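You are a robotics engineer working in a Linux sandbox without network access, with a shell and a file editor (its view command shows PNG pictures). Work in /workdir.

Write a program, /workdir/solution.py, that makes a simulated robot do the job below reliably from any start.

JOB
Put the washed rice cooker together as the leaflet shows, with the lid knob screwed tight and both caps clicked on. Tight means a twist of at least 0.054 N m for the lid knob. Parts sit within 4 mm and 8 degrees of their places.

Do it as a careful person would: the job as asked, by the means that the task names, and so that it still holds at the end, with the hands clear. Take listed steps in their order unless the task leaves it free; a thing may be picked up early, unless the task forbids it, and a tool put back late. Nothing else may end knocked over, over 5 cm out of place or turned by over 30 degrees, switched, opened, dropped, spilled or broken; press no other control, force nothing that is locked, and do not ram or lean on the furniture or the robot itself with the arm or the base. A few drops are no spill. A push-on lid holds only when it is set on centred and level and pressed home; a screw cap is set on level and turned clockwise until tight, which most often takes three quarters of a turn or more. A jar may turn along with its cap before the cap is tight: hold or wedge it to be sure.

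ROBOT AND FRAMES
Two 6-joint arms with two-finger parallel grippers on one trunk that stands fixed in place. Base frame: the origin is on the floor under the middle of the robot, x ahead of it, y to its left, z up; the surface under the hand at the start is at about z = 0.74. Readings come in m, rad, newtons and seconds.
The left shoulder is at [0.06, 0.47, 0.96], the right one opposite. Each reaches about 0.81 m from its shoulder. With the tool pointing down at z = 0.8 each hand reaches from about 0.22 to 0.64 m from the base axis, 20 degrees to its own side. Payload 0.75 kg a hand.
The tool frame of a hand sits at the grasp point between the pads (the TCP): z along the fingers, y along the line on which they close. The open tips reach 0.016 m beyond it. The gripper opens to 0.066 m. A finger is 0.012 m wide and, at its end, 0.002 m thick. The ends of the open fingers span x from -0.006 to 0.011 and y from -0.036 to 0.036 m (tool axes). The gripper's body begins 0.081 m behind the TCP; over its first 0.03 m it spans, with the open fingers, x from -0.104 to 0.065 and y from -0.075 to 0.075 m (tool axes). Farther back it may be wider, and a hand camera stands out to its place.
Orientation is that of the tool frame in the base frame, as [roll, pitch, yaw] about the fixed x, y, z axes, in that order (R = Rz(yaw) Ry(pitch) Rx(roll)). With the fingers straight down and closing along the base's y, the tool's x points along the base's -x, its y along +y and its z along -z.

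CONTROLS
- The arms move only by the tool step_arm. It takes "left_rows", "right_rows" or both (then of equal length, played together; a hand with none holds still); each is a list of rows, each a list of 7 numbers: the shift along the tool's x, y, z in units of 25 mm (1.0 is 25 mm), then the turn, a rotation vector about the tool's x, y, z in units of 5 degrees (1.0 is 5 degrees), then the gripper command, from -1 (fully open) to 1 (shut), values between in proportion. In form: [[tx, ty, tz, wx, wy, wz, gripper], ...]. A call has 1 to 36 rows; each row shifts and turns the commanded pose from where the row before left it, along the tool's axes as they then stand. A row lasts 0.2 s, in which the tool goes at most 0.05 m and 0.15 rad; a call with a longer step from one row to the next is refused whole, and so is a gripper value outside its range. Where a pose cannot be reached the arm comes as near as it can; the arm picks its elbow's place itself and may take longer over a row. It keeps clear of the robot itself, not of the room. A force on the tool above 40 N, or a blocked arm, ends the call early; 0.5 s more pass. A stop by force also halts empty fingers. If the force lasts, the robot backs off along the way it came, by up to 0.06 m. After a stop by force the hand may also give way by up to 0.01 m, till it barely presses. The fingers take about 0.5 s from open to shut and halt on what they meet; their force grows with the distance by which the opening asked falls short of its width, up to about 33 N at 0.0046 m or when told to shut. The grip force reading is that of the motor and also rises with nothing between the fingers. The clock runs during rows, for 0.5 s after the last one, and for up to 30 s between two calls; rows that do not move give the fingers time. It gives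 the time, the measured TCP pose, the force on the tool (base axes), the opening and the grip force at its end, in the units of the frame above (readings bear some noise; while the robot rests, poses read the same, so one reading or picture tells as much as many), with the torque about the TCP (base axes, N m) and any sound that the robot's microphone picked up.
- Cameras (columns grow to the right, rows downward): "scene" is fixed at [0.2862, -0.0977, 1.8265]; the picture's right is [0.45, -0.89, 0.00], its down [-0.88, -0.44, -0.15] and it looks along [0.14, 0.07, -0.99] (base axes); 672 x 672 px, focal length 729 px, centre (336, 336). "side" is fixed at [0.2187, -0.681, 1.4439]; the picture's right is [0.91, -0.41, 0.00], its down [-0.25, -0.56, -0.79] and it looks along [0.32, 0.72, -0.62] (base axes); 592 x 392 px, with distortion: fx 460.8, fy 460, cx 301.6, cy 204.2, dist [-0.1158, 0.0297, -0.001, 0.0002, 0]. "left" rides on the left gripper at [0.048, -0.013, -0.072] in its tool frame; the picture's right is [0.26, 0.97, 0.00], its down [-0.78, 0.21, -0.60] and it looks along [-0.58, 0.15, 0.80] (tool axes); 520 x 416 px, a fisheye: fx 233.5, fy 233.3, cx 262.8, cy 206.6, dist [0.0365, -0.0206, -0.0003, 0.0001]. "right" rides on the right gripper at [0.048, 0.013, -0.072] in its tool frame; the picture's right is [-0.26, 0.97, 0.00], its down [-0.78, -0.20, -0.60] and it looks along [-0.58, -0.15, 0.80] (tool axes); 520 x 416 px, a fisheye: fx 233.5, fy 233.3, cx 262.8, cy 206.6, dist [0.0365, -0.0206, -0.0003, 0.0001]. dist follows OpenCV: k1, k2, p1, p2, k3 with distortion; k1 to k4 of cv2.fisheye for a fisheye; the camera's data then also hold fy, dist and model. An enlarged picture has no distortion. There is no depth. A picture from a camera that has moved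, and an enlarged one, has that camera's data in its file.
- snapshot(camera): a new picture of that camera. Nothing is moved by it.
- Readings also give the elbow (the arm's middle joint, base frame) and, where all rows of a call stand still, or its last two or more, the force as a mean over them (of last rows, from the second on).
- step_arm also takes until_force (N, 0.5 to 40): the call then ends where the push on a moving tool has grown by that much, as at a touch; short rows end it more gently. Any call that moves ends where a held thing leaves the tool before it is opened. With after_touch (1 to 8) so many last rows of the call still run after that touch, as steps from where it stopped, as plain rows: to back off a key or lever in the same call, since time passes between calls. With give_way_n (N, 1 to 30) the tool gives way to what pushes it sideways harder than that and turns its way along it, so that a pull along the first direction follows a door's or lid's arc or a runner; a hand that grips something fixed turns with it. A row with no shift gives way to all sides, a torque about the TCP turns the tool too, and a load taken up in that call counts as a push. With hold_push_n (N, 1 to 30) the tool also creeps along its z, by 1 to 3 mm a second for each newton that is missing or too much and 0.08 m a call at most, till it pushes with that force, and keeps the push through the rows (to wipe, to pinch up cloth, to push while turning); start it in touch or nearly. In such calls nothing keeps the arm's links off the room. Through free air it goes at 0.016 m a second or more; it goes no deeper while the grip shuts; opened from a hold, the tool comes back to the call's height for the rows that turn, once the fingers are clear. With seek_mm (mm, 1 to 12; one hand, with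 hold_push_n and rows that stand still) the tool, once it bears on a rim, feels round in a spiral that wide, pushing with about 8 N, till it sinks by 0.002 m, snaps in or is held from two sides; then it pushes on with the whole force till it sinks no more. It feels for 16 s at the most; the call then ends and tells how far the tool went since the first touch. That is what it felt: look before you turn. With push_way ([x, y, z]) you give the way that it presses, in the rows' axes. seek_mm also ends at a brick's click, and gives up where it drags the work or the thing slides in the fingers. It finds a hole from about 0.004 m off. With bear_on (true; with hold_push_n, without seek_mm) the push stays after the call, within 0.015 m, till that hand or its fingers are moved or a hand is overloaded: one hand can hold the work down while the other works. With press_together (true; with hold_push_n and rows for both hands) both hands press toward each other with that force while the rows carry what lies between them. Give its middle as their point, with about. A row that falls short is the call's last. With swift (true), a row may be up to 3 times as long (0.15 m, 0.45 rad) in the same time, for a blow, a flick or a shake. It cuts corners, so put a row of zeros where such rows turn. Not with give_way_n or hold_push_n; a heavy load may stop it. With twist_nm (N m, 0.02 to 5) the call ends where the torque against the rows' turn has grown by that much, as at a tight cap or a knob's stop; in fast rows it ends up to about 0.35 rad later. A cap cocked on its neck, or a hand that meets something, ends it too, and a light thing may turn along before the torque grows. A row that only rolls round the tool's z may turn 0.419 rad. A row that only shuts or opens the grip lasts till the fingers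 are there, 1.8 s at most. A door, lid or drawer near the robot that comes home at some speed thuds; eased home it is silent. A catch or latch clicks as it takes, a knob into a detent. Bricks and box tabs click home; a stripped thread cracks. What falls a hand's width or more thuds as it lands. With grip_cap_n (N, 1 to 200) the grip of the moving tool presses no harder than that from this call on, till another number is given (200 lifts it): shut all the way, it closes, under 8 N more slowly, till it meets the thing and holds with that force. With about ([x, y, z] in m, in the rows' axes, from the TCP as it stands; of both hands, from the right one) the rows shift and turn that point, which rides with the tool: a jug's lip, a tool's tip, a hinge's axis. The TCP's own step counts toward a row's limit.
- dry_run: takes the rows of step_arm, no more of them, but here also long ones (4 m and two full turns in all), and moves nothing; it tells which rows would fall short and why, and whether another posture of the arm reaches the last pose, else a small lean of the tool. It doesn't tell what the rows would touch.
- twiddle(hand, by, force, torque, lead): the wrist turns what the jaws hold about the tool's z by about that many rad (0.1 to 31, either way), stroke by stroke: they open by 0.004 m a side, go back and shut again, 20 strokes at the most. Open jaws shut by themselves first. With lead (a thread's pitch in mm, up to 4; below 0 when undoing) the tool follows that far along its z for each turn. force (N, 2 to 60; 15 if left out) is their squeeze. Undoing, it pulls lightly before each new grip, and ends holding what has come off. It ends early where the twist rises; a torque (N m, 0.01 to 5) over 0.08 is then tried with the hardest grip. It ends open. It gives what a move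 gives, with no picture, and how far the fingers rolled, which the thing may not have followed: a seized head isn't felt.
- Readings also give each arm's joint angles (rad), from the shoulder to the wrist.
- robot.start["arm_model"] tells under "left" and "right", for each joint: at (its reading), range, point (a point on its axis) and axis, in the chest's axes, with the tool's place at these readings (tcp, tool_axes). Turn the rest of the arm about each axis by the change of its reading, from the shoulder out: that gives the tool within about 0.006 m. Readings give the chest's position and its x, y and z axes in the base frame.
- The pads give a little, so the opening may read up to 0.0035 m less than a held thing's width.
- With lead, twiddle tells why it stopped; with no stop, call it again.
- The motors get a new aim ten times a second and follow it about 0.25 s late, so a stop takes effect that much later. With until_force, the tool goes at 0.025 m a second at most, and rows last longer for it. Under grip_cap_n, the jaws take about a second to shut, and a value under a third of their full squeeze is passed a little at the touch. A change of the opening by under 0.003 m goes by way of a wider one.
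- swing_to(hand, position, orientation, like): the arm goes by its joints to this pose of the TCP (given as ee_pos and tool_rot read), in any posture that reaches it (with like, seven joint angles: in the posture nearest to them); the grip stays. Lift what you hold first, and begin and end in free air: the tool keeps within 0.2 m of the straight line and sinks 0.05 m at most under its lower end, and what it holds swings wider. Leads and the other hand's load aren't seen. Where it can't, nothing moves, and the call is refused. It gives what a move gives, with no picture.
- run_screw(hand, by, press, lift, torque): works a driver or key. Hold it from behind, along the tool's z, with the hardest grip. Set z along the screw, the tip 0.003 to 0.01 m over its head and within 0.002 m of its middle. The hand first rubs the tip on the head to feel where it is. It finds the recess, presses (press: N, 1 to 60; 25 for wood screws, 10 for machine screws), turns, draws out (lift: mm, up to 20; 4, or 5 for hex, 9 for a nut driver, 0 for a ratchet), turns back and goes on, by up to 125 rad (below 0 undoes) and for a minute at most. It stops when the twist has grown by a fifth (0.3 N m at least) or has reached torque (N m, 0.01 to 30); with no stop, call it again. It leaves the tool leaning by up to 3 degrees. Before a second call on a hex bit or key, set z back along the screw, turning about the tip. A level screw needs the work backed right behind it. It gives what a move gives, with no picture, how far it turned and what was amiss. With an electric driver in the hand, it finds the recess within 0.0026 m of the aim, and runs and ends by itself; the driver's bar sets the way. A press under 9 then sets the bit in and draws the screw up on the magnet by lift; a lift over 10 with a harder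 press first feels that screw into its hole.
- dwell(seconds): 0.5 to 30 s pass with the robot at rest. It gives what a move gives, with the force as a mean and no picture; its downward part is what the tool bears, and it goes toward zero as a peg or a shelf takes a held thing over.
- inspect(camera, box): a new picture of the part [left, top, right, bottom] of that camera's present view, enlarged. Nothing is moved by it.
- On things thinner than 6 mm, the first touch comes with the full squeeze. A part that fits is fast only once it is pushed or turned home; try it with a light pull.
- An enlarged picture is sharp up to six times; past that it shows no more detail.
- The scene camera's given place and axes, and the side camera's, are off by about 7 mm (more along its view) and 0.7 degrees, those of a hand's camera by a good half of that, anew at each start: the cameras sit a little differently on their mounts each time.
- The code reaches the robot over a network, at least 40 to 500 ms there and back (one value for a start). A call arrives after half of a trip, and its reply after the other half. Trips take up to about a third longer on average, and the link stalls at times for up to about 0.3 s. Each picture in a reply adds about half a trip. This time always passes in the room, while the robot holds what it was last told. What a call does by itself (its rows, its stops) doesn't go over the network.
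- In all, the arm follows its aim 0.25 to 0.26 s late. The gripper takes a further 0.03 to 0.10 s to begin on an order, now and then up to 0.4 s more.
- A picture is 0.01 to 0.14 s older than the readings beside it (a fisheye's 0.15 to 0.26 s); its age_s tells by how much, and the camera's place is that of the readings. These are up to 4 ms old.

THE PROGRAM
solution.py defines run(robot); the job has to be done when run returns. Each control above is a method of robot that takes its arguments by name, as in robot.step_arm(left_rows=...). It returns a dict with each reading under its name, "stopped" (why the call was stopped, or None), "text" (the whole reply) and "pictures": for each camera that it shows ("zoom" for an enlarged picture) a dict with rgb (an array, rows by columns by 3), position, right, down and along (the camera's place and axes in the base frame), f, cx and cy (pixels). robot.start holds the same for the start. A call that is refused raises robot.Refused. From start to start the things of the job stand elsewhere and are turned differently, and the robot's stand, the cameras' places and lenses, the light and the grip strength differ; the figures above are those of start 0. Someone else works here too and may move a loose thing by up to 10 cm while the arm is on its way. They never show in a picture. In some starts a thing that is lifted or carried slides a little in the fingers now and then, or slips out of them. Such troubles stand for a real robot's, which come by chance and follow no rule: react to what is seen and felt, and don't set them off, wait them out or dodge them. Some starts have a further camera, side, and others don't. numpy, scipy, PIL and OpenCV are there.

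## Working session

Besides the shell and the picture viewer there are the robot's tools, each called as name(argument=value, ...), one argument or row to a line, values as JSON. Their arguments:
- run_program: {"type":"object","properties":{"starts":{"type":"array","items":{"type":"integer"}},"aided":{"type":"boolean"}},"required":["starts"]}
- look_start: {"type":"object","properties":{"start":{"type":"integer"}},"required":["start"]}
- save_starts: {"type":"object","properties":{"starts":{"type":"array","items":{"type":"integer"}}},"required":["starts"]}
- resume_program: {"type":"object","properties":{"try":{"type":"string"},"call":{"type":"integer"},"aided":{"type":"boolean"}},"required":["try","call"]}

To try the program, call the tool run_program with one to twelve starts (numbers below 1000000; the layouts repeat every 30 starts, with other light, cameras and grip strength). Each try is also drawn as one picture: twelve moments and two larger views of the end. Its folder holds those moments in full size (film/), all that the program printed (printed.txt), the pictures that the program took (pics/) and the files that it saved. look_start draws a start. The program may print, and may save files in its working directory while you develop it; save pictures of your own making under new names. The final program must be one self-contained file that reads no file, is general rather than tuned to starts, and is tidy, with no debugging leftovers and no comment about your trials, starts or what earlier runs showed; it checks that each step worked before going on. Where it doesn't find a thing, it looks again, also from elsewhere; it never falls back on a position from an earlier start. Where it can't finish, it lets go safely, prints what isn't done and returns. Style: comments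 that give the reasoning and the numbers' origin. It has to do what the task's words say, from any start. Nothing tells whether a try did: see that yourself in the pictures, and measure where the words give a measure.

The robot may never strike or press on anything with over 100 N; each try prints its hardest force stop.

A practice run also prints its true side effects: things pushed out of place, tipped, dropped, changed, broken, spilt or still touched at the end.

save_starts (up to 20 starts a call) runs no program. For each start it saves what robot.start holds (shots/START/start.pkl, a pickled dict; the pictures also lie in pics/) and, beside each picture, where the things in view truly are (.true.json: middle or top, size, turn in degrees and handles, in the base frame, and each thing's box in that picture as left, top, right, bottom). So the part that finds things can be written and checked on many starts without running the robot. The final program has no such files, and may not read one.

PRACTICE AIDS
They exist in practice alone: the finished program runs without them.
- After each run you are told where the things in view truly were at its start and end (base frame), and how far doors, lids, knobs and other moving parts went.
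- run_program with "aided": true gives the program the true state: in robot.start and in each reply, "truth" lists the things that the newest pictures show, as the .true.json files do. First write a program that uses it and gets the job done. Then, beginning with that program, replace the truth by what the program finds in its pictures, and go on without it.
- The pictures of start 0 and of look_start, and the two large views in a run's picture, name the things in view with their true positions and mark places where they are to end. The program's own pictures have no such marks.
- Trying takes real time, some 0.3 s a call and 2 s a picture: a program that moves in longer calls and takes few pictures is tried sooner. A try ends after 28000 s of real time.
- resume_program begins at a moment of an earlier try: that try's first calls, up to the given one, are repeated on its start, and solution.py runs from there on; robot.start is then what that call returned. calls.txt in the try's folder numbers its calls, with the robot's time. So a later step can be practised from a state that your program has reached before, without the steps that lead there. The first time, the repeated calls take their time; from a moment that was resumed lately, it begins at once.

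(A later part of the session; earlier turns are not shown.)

```bash
cd /workdir && cat src/74_find.py src/75_survey.py
```

```text
# ---------------------------------------------------------------- finding a part in a picture

SEEN, SURE = 0.22, 0.32  # a fit's score is 0.35 to 0.65 on the right thing, and below 0.22 on none
# The parts' colours (see View.coloured). The wood is at about 0.2 red, 0.15 to 0.3 yellow and -0.3 bright.
COLOURS = {
    'switch cap': lambda red, yellow, bright: (red > 0.4) & (yellow < 0.22),
    'drip cup': lambda red, yellow, bright: (red < -0.06) & (yellow < -0.04),
    'inner pot': lambda red, yellow, bright: (np.hypot(red - 0.01, yellow) < 0.1) & (bright < -0.4),
    'steam basket': lambda red, yellow, bright: (np.hypot(red - 0.01, yellow) < 0.09) & (bright > -0.4),
    'lid': lambda red, yellow, bright: np.hypot(red - 0.01, yellow) < 0.09,
    'lid knob': lambda red, yellow, bright: (np.hypot(red - 0.01, yellow) < 0.1) & (bright < -0.2),
    'vent cap': lambda red, yellow, bright: (red > 0.36) & (yellow > 0.24) & (bright > -1.2),
    'paddle holder': lambda red, yellow, bright: (red < -0.06) & (yellow > 0.15),
    'paddle': lambda red, yellow, bright: (red > 0.05) & (yellow - red > 0.12) & (bright > -1.3),
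}
BOARD = np.array([[-230, -310], [100, 310]]) * MM


def sizes(shifts, angles):
    return np.r_[np.array(shifts) * MM, np.array(angles) * DEG]


def raised(pose, height):
    return shift(Z * height) @ pose


def upright(pose, height):
    """The pose without its tilt, with the point at that height on its axis kept in place."""
    return frame(turns(Z, heading(pose[:3, 0])), carry(pose, Z * height) - Z * height)


def off_board(points):
    """How far beyond each of the board's four edges the points are."""
    return np.concatenate([BOARD[0] - points[..., :2], points[..., :2] - BOARD[1]], -1)


def white_of(view, cooker):
    pixels = view.pixels(carry(cooker.pose, turns(Z, np.arange(36) * 10 * DEG) @ X * 0.073 + Z * 0.105))
    pixels = pixels[view.shows(pixels)]
    return np.median(sample(view.tone, pixels) @ HUES, 0) if len(pixels) > 8 else np.array([0.04, 0.05, 5.1])


def spots(view, part, white, others, count=5):
    """The likeliest places for a part: patches of its colour and size, rather on the board and not on other things."""
    cell = 2 * MM
    grid = np.stack(np.meshgrid(np.arange(-0.38, 0.26, cell), np.arange(-0.48, 0.48, cell), 0.6 * part.high[2]), -1)[:, :, 0]
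    pixels = view.pixels(grid)
    extent = (part.high - part.low)[:2]
    ticks = np.arange(-45, 46) * cell
    away = np.hypot(ticks, ticks[:, None])
    disc, ring = away < np.sqrt(extent.prod()) / 2, abs(away - extent.max() / 2 - 0.009) < 0.006
    taken = np.max([view.cover(thing, thing.pose) for thing in others], 0)
    shown = sample(view.coloured(COLOURS[part.name], white) * (1 - 0.6 * taken), pixels) * view.shows(pixels)
    if part.name == 'paddle':  # it stands out only against the board; the table has its colour
        shown *= off_board(grid + (grid - view.eye) * grid[..., 2:] / (view.eye - grid)[..., 2:]).max(-1) < -0.005
    worth = cv2.filter2D(shown, -1, disc / disc.sum() - 0.6 * ring / ring.sum())
    worth *= np.exp(-np.maximum(off_board(grid).max(-1) - 0.02, 0) / 0.08)
    found = []
    while len(found) < count and worth.max() > 0.04:
        found.append(grid[np.unravel_index(worth.argmax(), worth.shape)])
        worth[norm(grid - found[-1]) < min(part.radius, 0.04) + 0.008] = 0
    return found


def laid(part, rotation, eye, spot, level):
    """The pose in which a part, so turned and with its middle on the line of sight to a spot, touches what carries it.

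    That is the board or the table, unless a `level` is given.
    """
    points, middle = (np.vstack([part.shape.skin, part.shape.edges[:, :3]]) - part.middle) @ rotation.T, spot
    for _ in range(2):
        floor = level or np.where(off_board(points + middle).max(1) < 0, 0, -0.01)
        middle = eye + (spot - eye) * ((floor - points[:, 2]).max() - eye[2]) / (spot - eye)[2]
    return frame(rotation, middle - rotation @ part.middle)


def lying(part, eye, spot, level):
    """Guesses (pose, doubts) at how a part lies at a spot: on any of its sides, and near the board's edge leaning over it."""
    beyond = off_board(spot)
    outward = np.array([-X, -Y, X, Y])[beyond.argmax()]
    leans, guesses = [0], []
    if -0.004 - 0.1 * part.radius < beyond.max() < part.radius and not level:
        leans += [6, 12] if part.radius > 0.06 else [12, 19, 26, 33, 41, 50]
    for rest, lean in itertools.product(part.rests, leans):
        count = 1 if part.name == 'lid' else 24 // part.order if abs(rest[2, 2]) > 0.9 else 24
        for rotation in turn(np.cross(Z, outward) * lean * DEG) @ turns(Z, np.arange(count) * 15 * DEG) @ rest:
            pose = laid(part, rotation, eye, spot, level)
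            slack = [15, 15] if level else [0.7, 5] if lean else [0.3, 0.3]
            pivot = frame(turns(Z, heading(outward)), carry(pose, part.middle))
            guesses.append((pose, doubts(pose, pivot, sizes([4, 4, 0.05 * slack[1]], slack + [8]))))
    return guesses


def match(view, part, guesses, white, radius):
    """The best of some guesses at a part's pose. Its score also tells how well it covers the patch of its colour."""
    starts = [(worth, len(view.edges(part.shape, pose, 6)[0]), pose, spread) for guess, spread in guesses for worth, pose in
              slides(view, part.shape, guess, radius, 1, level=True, steps=5 if len(guesses) > 30 else 16)]
    tried = {id(s): s for key in (lambda s: s[0], lambda s: (s[0] - 0.1) * s[1], lambda s: s[0] * (tilt(s[2]) < 0.05))
             for s in sorted(starts, key=key)[-8:]}
    colour, best = view.coloured(COLOURS[part.name], white), (0, Fit(None, 0.0, None, 0))
    steps = np.clip(np.hypot(*map(norm, view.slopes(1.5))) - EDGE_STEP, 0, 0.3)
    for _, _, pose, spread in tried.values():
        fit = refine([view], part.shape, pose, spread, (16, 12, 8, 6, 4, 3))
        cover = view.cover(part, fit.pose)
        rim = cv2.dilate(cover, np.ones((15, 15))) - cover
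        stands_out = (colour * cover).sum() / (cover.sum() + 1) - (colour * rim).sum() / (rim.sum() + 1)
        fit.score += 0.3 * min(stands_out - (0 if part.name == 'paddle' else 0.7), 0)  # the paddle is much like the wood
        # The right pose also leaves no edge on the part unexplained. Most parts stand upright, and few lean.
        drawn = np.zeros_like(cover)
        drawn[tuple(view.edges(part.shape, fit.pose)[2].round().astype(int).T[::-1])] = 1
        own = steps * (cover + rim * colour)
        explained = (own * cv2.dilate(drawn, np.ones((9, 9)))).sum() / (own.sum() + 1e-6)
        likely = 1.05 ** (tilt(fit.pose) < 1) * 1.1 ** (abs(pose[2, :3]).max() > 0.999)
        best = max(best, (fit.score * explained ** 2 * likely, fit), key=lambda b: b[0])
    return best[1]


def darkness(view, part, pose):
    """How much darker than the face around it a cap's or the knob's hole is, if the part lies like this."""
    across = np.array([-1, 0, 1]) * MM
    hole = np.array([[(x, y, 0) for y in 1.5 * across] for x in across])
    face = np.array([(side * part.high[0] * (0.8 if part.name == 'vent cap' else 0.6), y, 0) for side in (-1, 1) for y in 1.5 * across])
    hole, face = (sample(view.tone, view.pixels(carry(pose, points)))[..., 0] for points in (hole, face))
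    return np.median(face) - hole.mean(1).min()


# ---------------------------------------------------------------- finding the parts

class Survey(Cell):
    """Knows where the parts are."""

    def __init__(self, robot):
        super().__init__(robot)
        self.parts = make_parts()
        self.things.update({part.name: part for part in self.parts})
        self.in_hand = None  # the arm, the part as it sits in it, and where it was taken from
        self.tried = set()  # the parts that a hand has brought to the cooker

    def home(self, part):
        """Where the part belongs, given where the thing that carries it is."""
        base = self.things[part.base]
        return upright(base.pose @ inverse(base.home) @ part.home, part.depth)

    def seated(self, part):
        if part.pose is None or part.name not in self.tried:
            return False
        off = part.offset(part.pose, self.home(part))
        free_to_turn = part.name == 'lid' and self.seated(self.things['lid knob'])
        return (norm(off[:2]) < 6 * MM and -4 * MM < off[2] < part.proud + 3.5 * MM and norm(off[3:5]) < 10 * DEG and
                (abs(off[5]) < 7.5 * DEG or free_to_turn))

    def settle(self, part):
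        """A seated part's height is known better than a picture tells it; a round one counts as turned like its base."""
        home = self.home(part)
        if part.name != 'paddle holder':
            part.pose = upright(part.pose, 0)
        if part.order > 2:
            part.pose[:3, :3] = home[:3, :3]
        part.pose[2, 3] = home[2, 3]

    def screens(self, point, *without):
        return [(t.shape, t.pose) for t in self.obstacles('table', 'board', 'trunk', *without)
                if norm(t.centre - point) < t.radius + 0.15]

    def clear_view(self, point=None, radius=None):
        for arm in self.arms:
            self.park(arm)
        return self.scene_view(point, radius)

    def look_from(self, point, side):
        """Brings a hand's camera high over the things to where it sees a point from about that side, and gives the arm."""
        best = -np.inf, None, None
        for arm in self.arms:
            course = heading(point - carry(arm.origin, arm.shoulder))
            places = [point * [1, 1, 0] + [dx, dy, 0.25] for dx, dy in itertools.product(np.arange(-4, 5) * 0.05, repeat=2)]
            poses = np.array([tool_pose(place, course + swing * DEG, lean * DEG) for place in places
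                              for swing in range(-90, 181, 90) for lean in (-20, 0, 25)])
            joints, eyes = arm.solve(poses), arm.eye_pose(poses)
            sight = unit(point - eyes[:, :3, 3])
            fingers = unit(carry(poses, PAD) - eyes[:, :3, 3])
            able = (arm.room(joints) > 0.15) & (dot(sight, eyes[:, :3, 2]) > 0.75) & (dot(sight, fingers) < 0.97)
            worth = np.where(able, np.minimum(-sight @ side, 0.5) - 0.05 * norm(joints - arm.joints), -np.inf)
            best = max(best, (worth.max(), arm, joints[worth.argmax()]), key=lambda b: b[0])
        _, arm, joints = best
        if arm is None:
            raise Trouble('no hand can look there')
        self.park(self.arms[arm is self.arms[0]])
        arm.opening = OPEN
        self.travel(arm, joints)
        return arm

    def eyes(self):
        """Ways to take pictures: from above, and then from the hands over several places on the board."""
        yield self.clear_view
        for x, y in itertools.product((-0.2, 0.05), (-0.22, 0.22)):
            yield self.look_from(np.array([x, y, 0]), -unit(np.array([x, y, 0]))).close_view

    def level(self, part, eye, spot):
        """The height of any other thing that the line of sight to a spot meets, or 0."""
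        points = eye + (spot - eye) * ((np.arange(0.18, 0.002, -MM) - eye[2]) / (spot - eye)[2])[:, None]
        met = clearance(shift(points), np.zeros((1, 4)), self.obstacles(part.name, 'trunk')) < 0
        return points[met.argmax(), 2] * met.any()

    def search(self, part, eye, known):
        """Looks for a part at the patches of its colour and at the known poses. Gives the best fit and its picture."""
        whole = eye()
        white, best = white_of(whole, self.things['cooker']), (Fit(None, 0.0, None, 0), None)
        places = spots(whole, part, white, self.obstacles(part.name, 'board', 'table', 'trunk'))
        for spot in places[:2] + [carry(pose, part.middle) for pose in known] + places[2:]:
            view = eye(spot, max(0.08 * norm(whole.eye - spot), part.radius + 0.025))
            if view is None:
                continue
            view.screens += self.screens(spot, part.name)
            guesses = lying(part, view.eye, spot, self.level(part, view.eye, spot))
            guesses += [(pose, doubts(pose, shift(carry(pose, part.middle)), sizes([3, 3, 1], [3, 3, 5]))) for pose in known]
            fit = match(view, part, guesses, white, 0.25 * part.radius + 0.003)
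            twin = self.things.get({'lid': 'steam basket', 'steam basket': 'lid'}.get(part.name))
            if twin and twin.pose is None and match(view, twin, lying(twin, view.eye, spot, 0), white, 0.02).score > fit.score:
                continue  # these two have the same outline
            note('search', part.name, spot * 1e3, round(fit.score, 2))
            best = max(best, (fit, view), key=lambda b: b[0].score)
            if fit.score > SURE:
                break
        return best

    def find(self, part):
        """Finds a part wherever it is."""
        if part.name == 'paddle' and 'stand' not in self.things and self.find_stand():
            return
        known = [self.home(part)] if part.name in self.tried else []
        if part.name == 'paddle' and 'stand' in self.things:
            known.append(raised(self.things['stand'].pose, 2 * MM))
        part.pose = None
        for eye in self.eyes():
            fit, view = self.search(part, eye, known)
            if fit.score > SEEN:
                break
        else:
            raise Trouble(f'the {part.name} is nowhere to be seen')
        pose = fit.pose
        mark([view], part.shape, pose)
        if part.name == 'lid':
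            pose = find_turn(view, pose, inverse(part.home) @ self.things['vent cap'].home, vent_shape()).pose
        part.pose = pose
        if part.name in ('switch cap', 'lid knob', 'vent cap') and not self.seated(part):
            part.pose = self.find_hole(part, view)
        part.lies_flat = abs(part.pose[2, :3]).max() > np.cos(2 * DEG) and carry(part.pose, part.shape.skin)[:, 2].min() < 1 * MM

    def find_stand(self):
        """The paddle in its stand shows more edges than either does alone. Tells whether they were found."""
        both = Thing('paddle', paddle_shape(stood=True))
        both.rests, both.order = [np.eye(3)], 2
        for eye in self.eyes():
            fit, view = self.search(both, eye, [])
            if fit.score > SEEN:
                mark([view], both.shape, fit.pose)
                self.things['stand'] = Thing('stand', stand_shape(), fit.pose)
                self.things['paddle'].pose = raised(fit.pose, 2 * MM)
                return True
        return False

    def find_hole(self, part, view):
        """The caps and the knob have the same outline on several of their sides. Only their hole tells which it is."""
        count = 4 if part.name == 'switch cap' else 2
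        poses = [part.pose @ shift(part.middle) @ spin(Y * 2 * np.pi * k / count) @ shift(-part.middle) for k in range(count)]
        poses.sort(key=lambda pose: unit(view.eye - part.centre) @ pose[:3, 2])  # by how well the hole would show
        poses.sort(key=lambda pose: pose[2, 2] > 0.6)
        for pose in poses[:-1]:
            seen, place = view, pose
            if unit(pose[:3, 3] - view.eye) @ pose[:3, 2] < 0.25:
                seen = self.look_from(pose[:3, 3], -pose[:3, 2]).close_view(part.centre, part.radius + 0.015)
                place = locate([seen], part.shape, [pose], sizes([3, 3, 1], [1, 1, 2]), 0.008).pose
            note('hole', part.name, pose[:3, 2], 'sight %.2f' % (unit(pose[:3, 3] - seen.eye) @ pose[:3, 2]), 'dark %.2f' % darkness(seen, part, place)); mark([seen], part.shape, place)
            if darkness(seen, part, place) > 0.2:
                return pose
        return poses[-1]

    def check(self, part):
        """Looks from above whether a part is still where it was, and finds it if not."""
        if part.pose is not None:
            view = self.clear_view(part.centre, max(0.083, part.radius + 0.025))
            view.screens = self.screens(part.centre)
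            fit = locate([view], part.shape, [part.pose], doubts(part.pose, shift(part.centre), sizes([2, 2, 0.1], [0.2, 0.2, 1])), 0.003, level=True)
            note('check', part.name, round(fit.score, 2), gap(part.pose, fit.pose) * 1e3)
            if fit.score > SEEN:
                part.pose = fit.pose
                return
        self.find(part)

    def check_cooker(self):
        """The cooker is light and may have been shifted, with all that sits on it."""
        cooker = self.things['cooker']
        riders = [part for part in self.parts if self.seated(part)]
        spread = sizes([5, 5, 0.01], [0.01, 0.01, 5])
        for radius, yaws in ((0.01, [0]), (0.12, range(-180, 180, 10))):
            view = self.clear_view(cooker.centre, 0.13 + radius)
            view.screens = [(part.shape, part.pose) for part in riders if radius < 0.1]
            fit = locate([view], cooker.shape, [cooker.pose @ spin(Z * yaw * DEG) for yaw in yaws], spread, radius, 3 + len(yaws) // 3, level=True)
            note('cooker', round(fit.score, 2), gap(np.eye(4), fit.pose) * 1e3)
            if fit.score > 0.33:
                break
        if fit.score < SEEN:
            raise Trouble('the cooker is not to be seen')
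        moved = fit.pose @ inverse(cooker.pose)
        for thing in riders + [cooker]:
            thing.pose = moved @ thing.pose

    def sight_lid(self):
        """Finds the lid on the cooker from above: its middle by the knob, and its turn by the vent or the vent's cap."""
        lid, knob, cap = (self.things[name] for name in ('lid', 'lid knob', 'vent cap'))
        capped = self.seated(cap)
        view = self.clear_view(knob.centre, 0.08)
        fit = locate([view], knob.shape, [knob.pose], sizes([4, 4, 0.01], [0.01] * 3), 0.008, level=True)
        if fit.score < SEEN:
            raise Trouble('the knob is not on the lid')
        knob.pose[:2, 3] = lid.pose[:2, 3] = fit.pose[:2, 3]
        vent = inverse(lid.home) @ cap.home
        found = find_turn(view, lid.pose, vent, cap.shape if capped else vent_shape())
        note('lid', round(fit.score, 2), round(found.score, 2)); mark([view], knob.shape, fit.pose); mark([view], cap.shape if capped else vent_shape(), found.pose @ vent)
        if found.score < SEEN:
            raise Trouble('the vent is not to be seen')
        lid.pose = found.pose
        if capped:
            cap.pose = lid.pose @ vent


def find_turn(view, pose, place, shape):
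    """The turn about its own axis at which a round thing shows a small shape that sits at a place on it."""
    poses = pose @ frame(turns(Z, np.arange(0, 360, 3) * DEG))
    worth = [view.strength(*view.edges(shape, p @ place)[2:], 1.5).sum() for p in poses]
    pose = poses[np.argmax(worth)]
    fit = refine([view], shape, pose @ place, doubts(pose @ place, pose, sizes([0.5, 0.5, 0.1], [0.1, 0.1, 5])), (8, 5, 3, 3))
    fit.pose = pose @ spin(Z * heading(carry(inverse(pose), fit.pose[:3, 3])))
    return fit
```

```bash
cd /workdir && cat src/70_plan.py src/50_things.py src/55_room.py
```

```text
# ---------------------------------------------------------------- parts and the ways to take them

class Part(Thing):
    """A loose part: where it belongs, how far it slides in there, and the ways to take it.

    `order` is its symmetry about z (24 for a round part). A hold is (point, closing axis, width, cost) in the
    part's axes and mm; the hand may come to it from any side around the closing axis. `rests` are the quarter
    turns that lay it on its other sides, and `proud` is how far above its place it is let go.
    """

    def __init__(self, name, shape, base, home, depth, order, holds, rests=(), proud=0.0):
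        super().__init__(name, shape)
        self.base, self.home, self.order = base, shift(np.array(home) * MM), order
        self.depth, self.proud = (depth - proud) * MM, proud * MM
        self.lies_flat = False  # on the board or the table, which fixes its height and tilt
        self.rests = [np.eye(3)] + [turn(axis * 90 * DEG) for axis in rests]
        self.likes = frame(turns(Z, np.arange(order) * 2 * np.pi / order))  # the turns under which it looks the same
        grasps, widths, costs = [], [], []
        for point, axis, width, cost in holds:
            for way, angle in itertools.product((1, -1), np.arange(-180, 180, 7.5) * DEG):
                along = turns(axis, angle) @ unit(axis * axis[2] - Z)
                axes = np.column_stack([np.cross(way * axis, along), way * axis, along])
                grasp = frame(axes, np.array(point) * MM - axes @ PAD)
                free = [clearance(grasp[None], hand_balls(opening), [self.at(np.eye(4))])[0]
                        for opening in (width * MM, min(width * MM + 0.012, OPEN))]
                if free[0] > -1.6 * MM and free[1] > 0.5 * MM and (rests or abs(angle) < 92 * DEG):
                    grasps.append(grasp), widths.append(width * MM), costs.append(cost)
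        self.grasps = self.likes @ np.array(grasps)[:, None]  # row i holds grasp i at each of those turns
        self.widths, self.costs = np.array(widths), np.array(costs, float)

    def resting(self, rotation, place):
        """The pose in which it lies, so turned, with its middle over that place."""
        centre = rotation @ self.middle
        return frame(rotation, place - [centre[0], centre[1], (self.shape.skin @ rotation[2]).min()])

    def offset(self, pose, goal):
        """The step (see nudged) from a goal to the pose, or to the nearest one that looks the same."""
        step = min((gap(goal, like) for like in pose @ self.likes), key=lambda s: norm(s[3:]))
        return step * [1, 1, 1, 1, 1, self.order <= 2]

    def shun(self, row):
        """Makes a grasp that has failed, and those much like it, dearer."""
        unlike = norm((self.grasps[:, 0] - self.grasps[row, 0])[:, :3].reshape(-1, 12))
        self.costs += 2 * np.exp(-(unlike / 0.3) ** 2)


def around(count):
    return turns(Z, np.arange(count) * np.pi / count) @ Y


def make_parts():
    """In the leaflet's order. The pot is held across its wall and flange, and the lid by its stud."""
    return [
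        Part('switch cap', switch_cap_shape(), 'cooker', (-96.4, 0, 42.2), 10, 2,
             [((0, 0, 10.5), Y, 26, 0), ((0, 0, 10.5), X, 15, 0), ((-3, 0, 9.5), Y, 26, 1), ((3, 0, 9.5), Y, 26, 1),
              ((0, -7, 10.5), X, 15, 1), ((0, 7, 10.5), X, 15, 1)], (X, Y, 2 * X), proud=2),
        Part('drip cup', cup_shape(), 'cooker', (0, 100.9, 50), 16, 2,
             [((0, 0, 29), X, 40, 0), ((0, 0, 29), Y, 24, 0), ((-11, 0, 30), Y, 24, 0.5), ((11, 0, 30), Y, 24, 0.5),
              ((0, 10.5, 32), Y, 3, 2), ((-8, 10.5, 32), Y, 3, 2.5), ((8, 10.5, 32), Y, 3, 2.5)], (X, Y, 2 * X)),
        Part('inner pot', pot_shape(), 'cooker', (0, 0, 45), 60, 24, [((0, 61.3, 70), turn(-12 * DEG * X) @ Y, 7, 0)]),
        Part('steam basket', basket_shape(), 'inner pot', (0, 0, 99.3), 24, 24, [((0, 0, 28), Y, 16.2, 0)]),
        Part('lid', lid_shape(), 'steam basket', (0, 0, 120.3), 6, 1, [((0, 0, 35.6), axis, 5, 0) for axis in around(12)]),
        Part('lid knob', knob_shape(), 'lid', (0, 0, 147.3), 11, 24, [((0, 0, 14), Y, 32, 0)], (Y, 2 * Y), proud=3),
        Part('vent cap', vent_cap_shape(), 'lid', (37.5, 0, 143.3), 9, 24, [((0, 0, 11.5), Y, 19, 0)], (Y, 2 * Y), proud=2),
        Part('paddle holder', holder_shape(), 'cooker', (0, -100.3, 50), 29, 1,
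             [((0, -1, 32), X, 56, 0.5), ((0, 0, 37), Y, 20, 0.5), ((-19, 0, 33), Y, 20, 0.5), ((19, 0, 33), Y, 20, 0.5),
              ((0, -8.5, 36), Y, 3, 2), ((-15, -8.5, 36), Y, 3, 2.5), ((15, -8.5, 36), Y, 3, 2.5)], (X, -X, Y, -Y, 2 * X)),
        Part('paddle', paddle_shape(), 'paddle holder', (0, -100.3, 54), 39, 2,
             [((0, 0, 125), Y, 9, 0), ((0, 0, 125), X, 20, 0.5)], (X,)),
    ]


# ---------------------------------------------------------------- planning

# How much wider than a part the fingers open: to take it, where there is room and at the least, and to let it go.
WIDE_GAP, TIGHT_GAP, DROP_GAP = 0.016, 0.007, 0.004
VENT_LIMIT = 4.5  # a dearer move than this is too cramped for the tight fit of the vent cap
MOVE_COST = 6.0  # of laying a part down on the way, against the costs of awkward grasps (about 1 each)


def way_out(tool):
    """The steepest way, per metre of height, on which the fingers pass what lies between them."""
    way = Z - tool[..., 2, 1:2] * tool[..., :3, 1]
    return way / np.maximum(way[..., 2:], 0.4)


def backed(tool, height):
    return shift(way_out(tool) * height) @ tool


class Choices:
    """What each grasp of a part at one pose costs one arm; infinite where it is out of reach or would hit something."""

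    def __init__(self, arm, part, pose, taking, rise):
        self.arm, self.part, self.pose, self.taking, self.rise = arm, part, pose, taking, rise
        self.tools = pose @ part.grasps
        self.cost = np.full(self.tools.shape[:2], np.inf)
        lean = np.pi - tilt(self.tools)
        able = (lean < 95 * DEG) & (abs(self.tools[..., 2, 1]) < 0.8)
        joints = arm.solve(self.tools[able])
        room = np.minimum(arm.room(joints), arm.room(arm.solve(shift(Z * rise) @ self.tools[able])))
        cost = ((lean[able] / (45 * DEG)) ** 2 + (np.maximum(0.4 - room, 0) / 0.25) ** 2 +
                (joints[:, 3] / 1.8) ** 2 + (joints[:, 5] / 2.6) ** 4)
        self.cost[able] = np.where(room > 0, cost, np.inf)
        self.cost += part.costs[:, None] / 2
        self.checked = np.isinf(self.cost)

    def check(self, row, things):
        """Adds what tight room costs for one row of grasps."""
        todo = ~self.checked[row]
        opening = min(self.part.widths[row] + (TIGHT_GAP if self.taking else DROP_GAP), OPEN)
        poses = np.concatenate([backed(self.tools[row, todo], height) for height in (0, 0.012, self.rise)])
        free = clearance(poses, hand_balls(opening), things, 0.01).reshape(3, -1).min(0)
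        self.cost[row, todo] += np.where(free > 0.8 * MM, (np.maximum(6 * MM - free, 0) / (4 * MM)) ** 2, np.inf)
        self.checked[row] = True


class Move:
    """One arm takes a part with one grasp and sets it down."""

    def __init__(self, take, put, row):
        self.arm, self.width, self.row = take.arm, take.part.widths[row], row
        self.cost = take.cost[row].min() + put.cost[row].min()
        self.grasp = take.part.grasps[row, take.cost[row].argmin()]
        self.pick, self.drop = take.tools[row, take.cost[row].argmin()], put.tools[row, put.cost[row].argmin()]
        self.goal = self.drop @ inverse(self.grasp)


def station(arms, part, pose, rise):
    return [[Choices(arm, part, pose, taking, rise) for taking in (True, False)] for arm in arms]


def cheapest(stations, things, most=3):
    """The cheapest chain of moves from the first station to the last, by way of any others.

    A station is a list of (taking, putting) choices, one pair for each arm. Room is checked only for the
    grasps that the cheapest chain would use, until that chain has none left unchecked.
    """
    costs = np.array([[[c.cost.min(1) for c in pair] for pair in pairs] for pairs in stations])
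    while True:
        take, put = (costs[:, :, k].reshape(len(stations), -1) for k in (0, 1))
        reached, steps, best = np.r_[0, np.full(len(stations) - 1, np.inf)], [], (np.inf, 0)
        for count in range(1, most + 1):
            held = reached[:, None] + take
            laid = held.min(0) + put
            steps.append((held.argmin(0), laid.argmin(1)))
            reached = laid.min(1) + MOVE_COST
            best = min(best, (reached[-1], count))
            reached[-1] = np.inf
        if np.isinf(best[0]):
            return []
        chain, end = [], len(stations) - 1
        for sources, grasps in steps[best[1] - 1::-1]:
            chain.insert(0, (sources[grasps[end]], end, *divmod(grasps[end], costs.shape[-1])))
            end = chain[0][0]
        fresh = [(stop, arm, k, row) for *ends, arm, row in chain for k, stop in enumerate(ends)
                 if not stations[stop][arm][k].checked[row].all()]
        if not fresh:
            return [Move(stations[a][arm][0], stations[b][arm][1], row) for a, b, arm, row in chain]
        for stop, arm, k, row in fresh:
            stations[stop][arm][k].check(row, things)
            costs[stop, arm, k, row] = stations[stop][arm][k].cost[row].min()


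def free_spots(part, things, count=5):
    """Places on the board, well apart, with the most room around them and near the middle between the arms."""
    grid = np.array([(x, y, 0) for x in np.arange(-0.21, 0.08, 0.005) for y in np.arange(-0.29, 0.29, 0.01)])
    reach = norm(part.shape.skin[:, :2] - part.middle[:2]).max()
    standing = [t for t in things if t.name not in ('board', 'table')]
    column = np.array([(0, 0, z, 0) for z in (0.004, 0.02, 0.04)])
    free = clearance(shift(grid), column, standing, 0.15) - reach
    on_board = np.minimum(grid[:, 0] + 0.23, 0.1 - grid[:, 0]).clip(None, 0.31 - abs(grid[:, 1])) > 0.018 + 0.25 * reach
    worth = np.where(on_board & (free > 7 * MM), np.minimum(free, 0.05) - 0.12 * norm(grid[:, :2] - [-0.17, 0]), -np.inf)
    spots = []
    while len(spots) < count and np.isfinite(worth.max()):
        spots.append(grid[worth.argmax()])
        worth[norm(grid - spots[-1]) < 0.07] = -np.inf
    return spots


def plan(arms, part, things, goal):
    """The moves that bring a part to its goal, directly or by laying it on the board to turn it or hand it over."""
    first, last = station(arms, part, part.pose, 0.04), station(arms, part, goal, part.depth + 0.01)
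    moves = cheapest([first, last], things, most=1)
    if moves and moves[0].cost < MOVE_COST + 2:
        return moves
    yaws = turns(Z, np.arange(24 // part.order) * 15 * DEG)
    rests = part.rests if tilt(part.pose) > 60 * DEG else part.rests[:1]
    stops = [station(arms, part, part.resting(yaw @ rest, spot), 0.03) for spot in free_spots(part, things)
             for rest in rests if rest[2, 2] > -0.9
             for yaw in (yaws if rest[2, 2] > 0.9 else turns(Z, np.arange(12) * 30 * DEG))]
    if part.name == 'lid':  # it sits on the basket at any turn
        stops += [station(arms, part, goal @ frame(yaw), part.depth + 0.01) for yaw in yaws[1:]]
    return cheapest([first] + stops + [last], things)


# ---------------------------------------------------------------- the things
# The world's origin is the middle of the cooker's foot, with x from its switch to its back and z up.
# All sizes (mm) were measured in the cameras' pictures. A part's own axes are those of the world when it is in place.

def cooker_shape():
    shape = Shape().lathe([(0, 0), (72, 0), (80.2, 20), (80.2, 99.1, 0), (78.9, 105, 0), (66.8, 105, 0), (63.9, 102, 0),
                           (63.9, 49.5), (59.7, 49.5, 0), (0, 49.5)], count=128)
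    shape.block(cuboid(-110, -70, -30.3, 30.3, 17.7, 42.2), 2)  # the switch's panel
    shape.block(cuboid(-97.5, -95.3, -7.2, 7.2, 42.2, 52), 0.3, spacing=1)  # the switch's blade
    shape.block(cuboid(-24, 24, 84.8, 117, 46.5, 65.5), 0.4, hollow=cuboid(-21.1, 21.1, 87.8, 114, 50, 65.5))  # tray
    shape.block(cuboid(-14, 14, -95, -76, 41, 50), 0.8)  # the tongue's foot
    tongue = [(-7.9, 50), (7.9, 50), (7.9, 74.1), (5.15, 78.2), (-5.15, 78.2), (-7.9, 74.1)]
    return shape.block([[(x, y, z) for x, z in tongue] for y in (-89.6, -86)], 0.3, spacing=1)


def with_board(shape):
    return shape.block(cuboid(-230, 100, -310, 310, -10, 0), 1, spacing=6)


def switch_cap_shape():
    return Shape().block(cuboid(-7.5, 7.5, -13, 13, 0, 14.6), 0.7, cuboid(-1.75, 1.75, -7.8, 7.8, 0, 10), spacing=0.8)


def cup_shape():
    return Shape().block(cuboid(-20, 20, -12, 12, 0, 38), 0.4, cuboid(-17, 17, -9, 9, 4, 38), spacing=1.2)


def pot_shape():
    return Shape().lathe([(0, 0), (60.3, 0, 1), (60.3, 75), (66, 75, 0), (66, 78, 0), (58.2, 78, 0), (58.2, 3), (0, 3)],
                         count=96)


def basket_shape():
    return Shape().lathe([(0, 0), (56.1, 0, 0), (56.1, 23.7), (66, 23.7, 0), (66, 27, 0), (53.4, 27, 0), (53.4, 4), (8, 4),
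                          (8, 36, 1.5), (0, 36)], count=96)


def lid_shape():
    shape = Shape().lathe([(0, 0), (51.5, 0), (51.5, 6), (67, 6, 0), (67, 10, 0), (53.9, 10, 0), (32, 20), (12.2, 24.5),
                           (12.2, 27, 0.5), (0, 27)], count=96)
    shape.lathe([(2.55, 26), (2.55, 38, 0.8), (0, 38)], count=16)  # the stud
    return shape.lathe([(10, 14), (10, 23, 0.5), (5.6, 23), (5.6, 32, 0.3), (3, 32, 0), (3, 27)], at=(37.5, 0), count=32)


def vent_shape():
    """The lid's vent alone, from the height at which its cap sits."""
    return Shape().lathe([(10, -9), (10, 0, 0.5), (5.6, 0), (5.6, 9, 0.3), (3, 9, 0), (3, 4)], count=32)


def knob_shape():
    return Shape().lathe([(3.3, 14), (3.3, 0, 0), (16, 0, 0.5), (16, 22, 3.3), (0, 22)], count=64)


def vent_cap_shape():
    return Shape().lathe([(6, 10), (6, 0, 0), (9.5, 0, 0.5), (9.5, 14, 1), (0, 14)], count=48)


def holder_shape():
    shape = Shape().block(cuboid(-28, 28, -10, 10, 0, 42), 0.4, cuboid(-25, 25, -7, 7, 4, 42), spacing=1.2)
    return shape.block(cuboid(-11.6, 11.6, 10, 18, 0, 30), 0.4, cuboid(-8.6, 8.6, 10.01, 15, 0, 30), spacing=1.2)


def paddle_shape(stood=False):
    blade = [(-23, 0), (23, 0), (23, 44), (8.5, 70), (-8.5, 70), (-23, 44)]
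    handle = [(-8.5, 70), (8.5, 70), (10.3, 141), (6.3, 145), (-6.3, 145), (-10.3, 141)]
    shape = stand_shape() if stood else Shape()
    for outline in (blade, handle):
        shape.block([[(x, y, z + 2 * stood) for x, z in outline] for y in (-4.5, 4.5)], 1.5)
    return shape


def stand_shape():
    return Shape().block(cuboid(-30.3, 30.3, -11.3, 11.3, 0, 32), 0.4, cuboid(-24.5, 24.5, -5.8, 5.8, 2, 32))


# ---------------------------------------------------------------- keeping clear

class Thing:
    """A shape at a pose in the world."""

    home, order = np.eye(4), 1

    def __init__(self, name, shape, pose=None):
        self.name, self.shape, self.pose = name, shape, pose
        self.low, self.high = shape.skin.min(0), shape.skin.max(0)
        self.middle = (self.low + self.high) / 2
        self.radius = norm(shape.skin - self.middle).max()

    def at(self, pose):
        twin = copy.copy(self)
        twin.pose = pose
        return twin

    @property
    def centre(self):
        return carry(self.pose, self.middle)


def finger_points():
    """Points on the finger on the +y side when shut, from its cross-sections (z; x from, to; y from, to)."""
    sections = np.array([(16, -2.4, 7.3, 0, 2), (0, -8, 11.5, 1.6, 9), (-20, -15, 19, 3.5, 19), (-38, -22, 31, 5.3, 29),
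                         (-52, -29, 32, 6, 30), (-81, -20, 20, 7, 30)])
    points = []
    for z in (16, 13, 10, 6, 2, -2, -7, -12, -18, -24, -31, -38, -45, -52, -62, -72):
        x0, x1, y0, y1 = (np.interp(-z, -sections[:, 0], column) for column in sections.T[1:])
        points += [(x, y, z) for x in np.linspace(x0, x1, 3 if z > -10 else 4) for y in (y0, y1)]
        points += [(x, (y0 + y1) / 2, z) for x in (x0, x1) if z < -10]
    return np.array(points) * MM


FINGER = finger_points()
# The rest of the hand as balls (x, y, z, radius): rails, motor, wrist, the bracket at the back, and the camera.
PALM = np.array([(x, y, -94, 18) for x in (-5, 5) for y in range(-60, 61, 20)] +
                [(-12, 0, -120, 38), (-8, 0, -160, 38), (0, 0, -200, 42)] +
                [(x, y, -122, 24) for x in (-55, -78, -100) for y in (-10, 10)] +
                [(x, y, z, 14) for x, z in ((50, -76), (52, -96), (32, -92)) for y in (-14, 0, 14)]) * MM


def hand_balls(opening, load=None):
    """The hand, and what it holds (a thing posed in the tool's axes), as rows of x, y, z and radius."""
    points = [(FINGER + Y * opening / 2) * [1, side, 1] for side in (-1, 1)]
    if load is not None:
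        points.append(carry(load.pose, load.shape.skin))
    return np.vstack([np.pad(np.vstack(points), ((0, 0), (0, 1))), PALM])


def clearance(poses, balls, things, enough=0.03):
    """For each of a stack of poses, the least distance of the balls from the things, up to `enough`."""
    points = carry(poses, balls[:, :3])
    radii = np.broadcast_to(balls[:, 3], points.shape[:2])
    least = np.full(points.shape[:2], enough)
    extent = (norm(balls[:, :3]) + balls[:, 3]).max()
    for thing in things:
        if (norm(poses[:, :3, 3] - thing.centre) < thing.radius + extent + enough).any():
            local = carry(inverse(thing.pose), points)
            near = np.maximum(thing.low - local, local - thing.high).max(-1) - radii < least
            if near.any():
                least[near] = np.minimum(least[near], thing.shape.distance(local[near]) - radii[near])
    return least.min(1)
```

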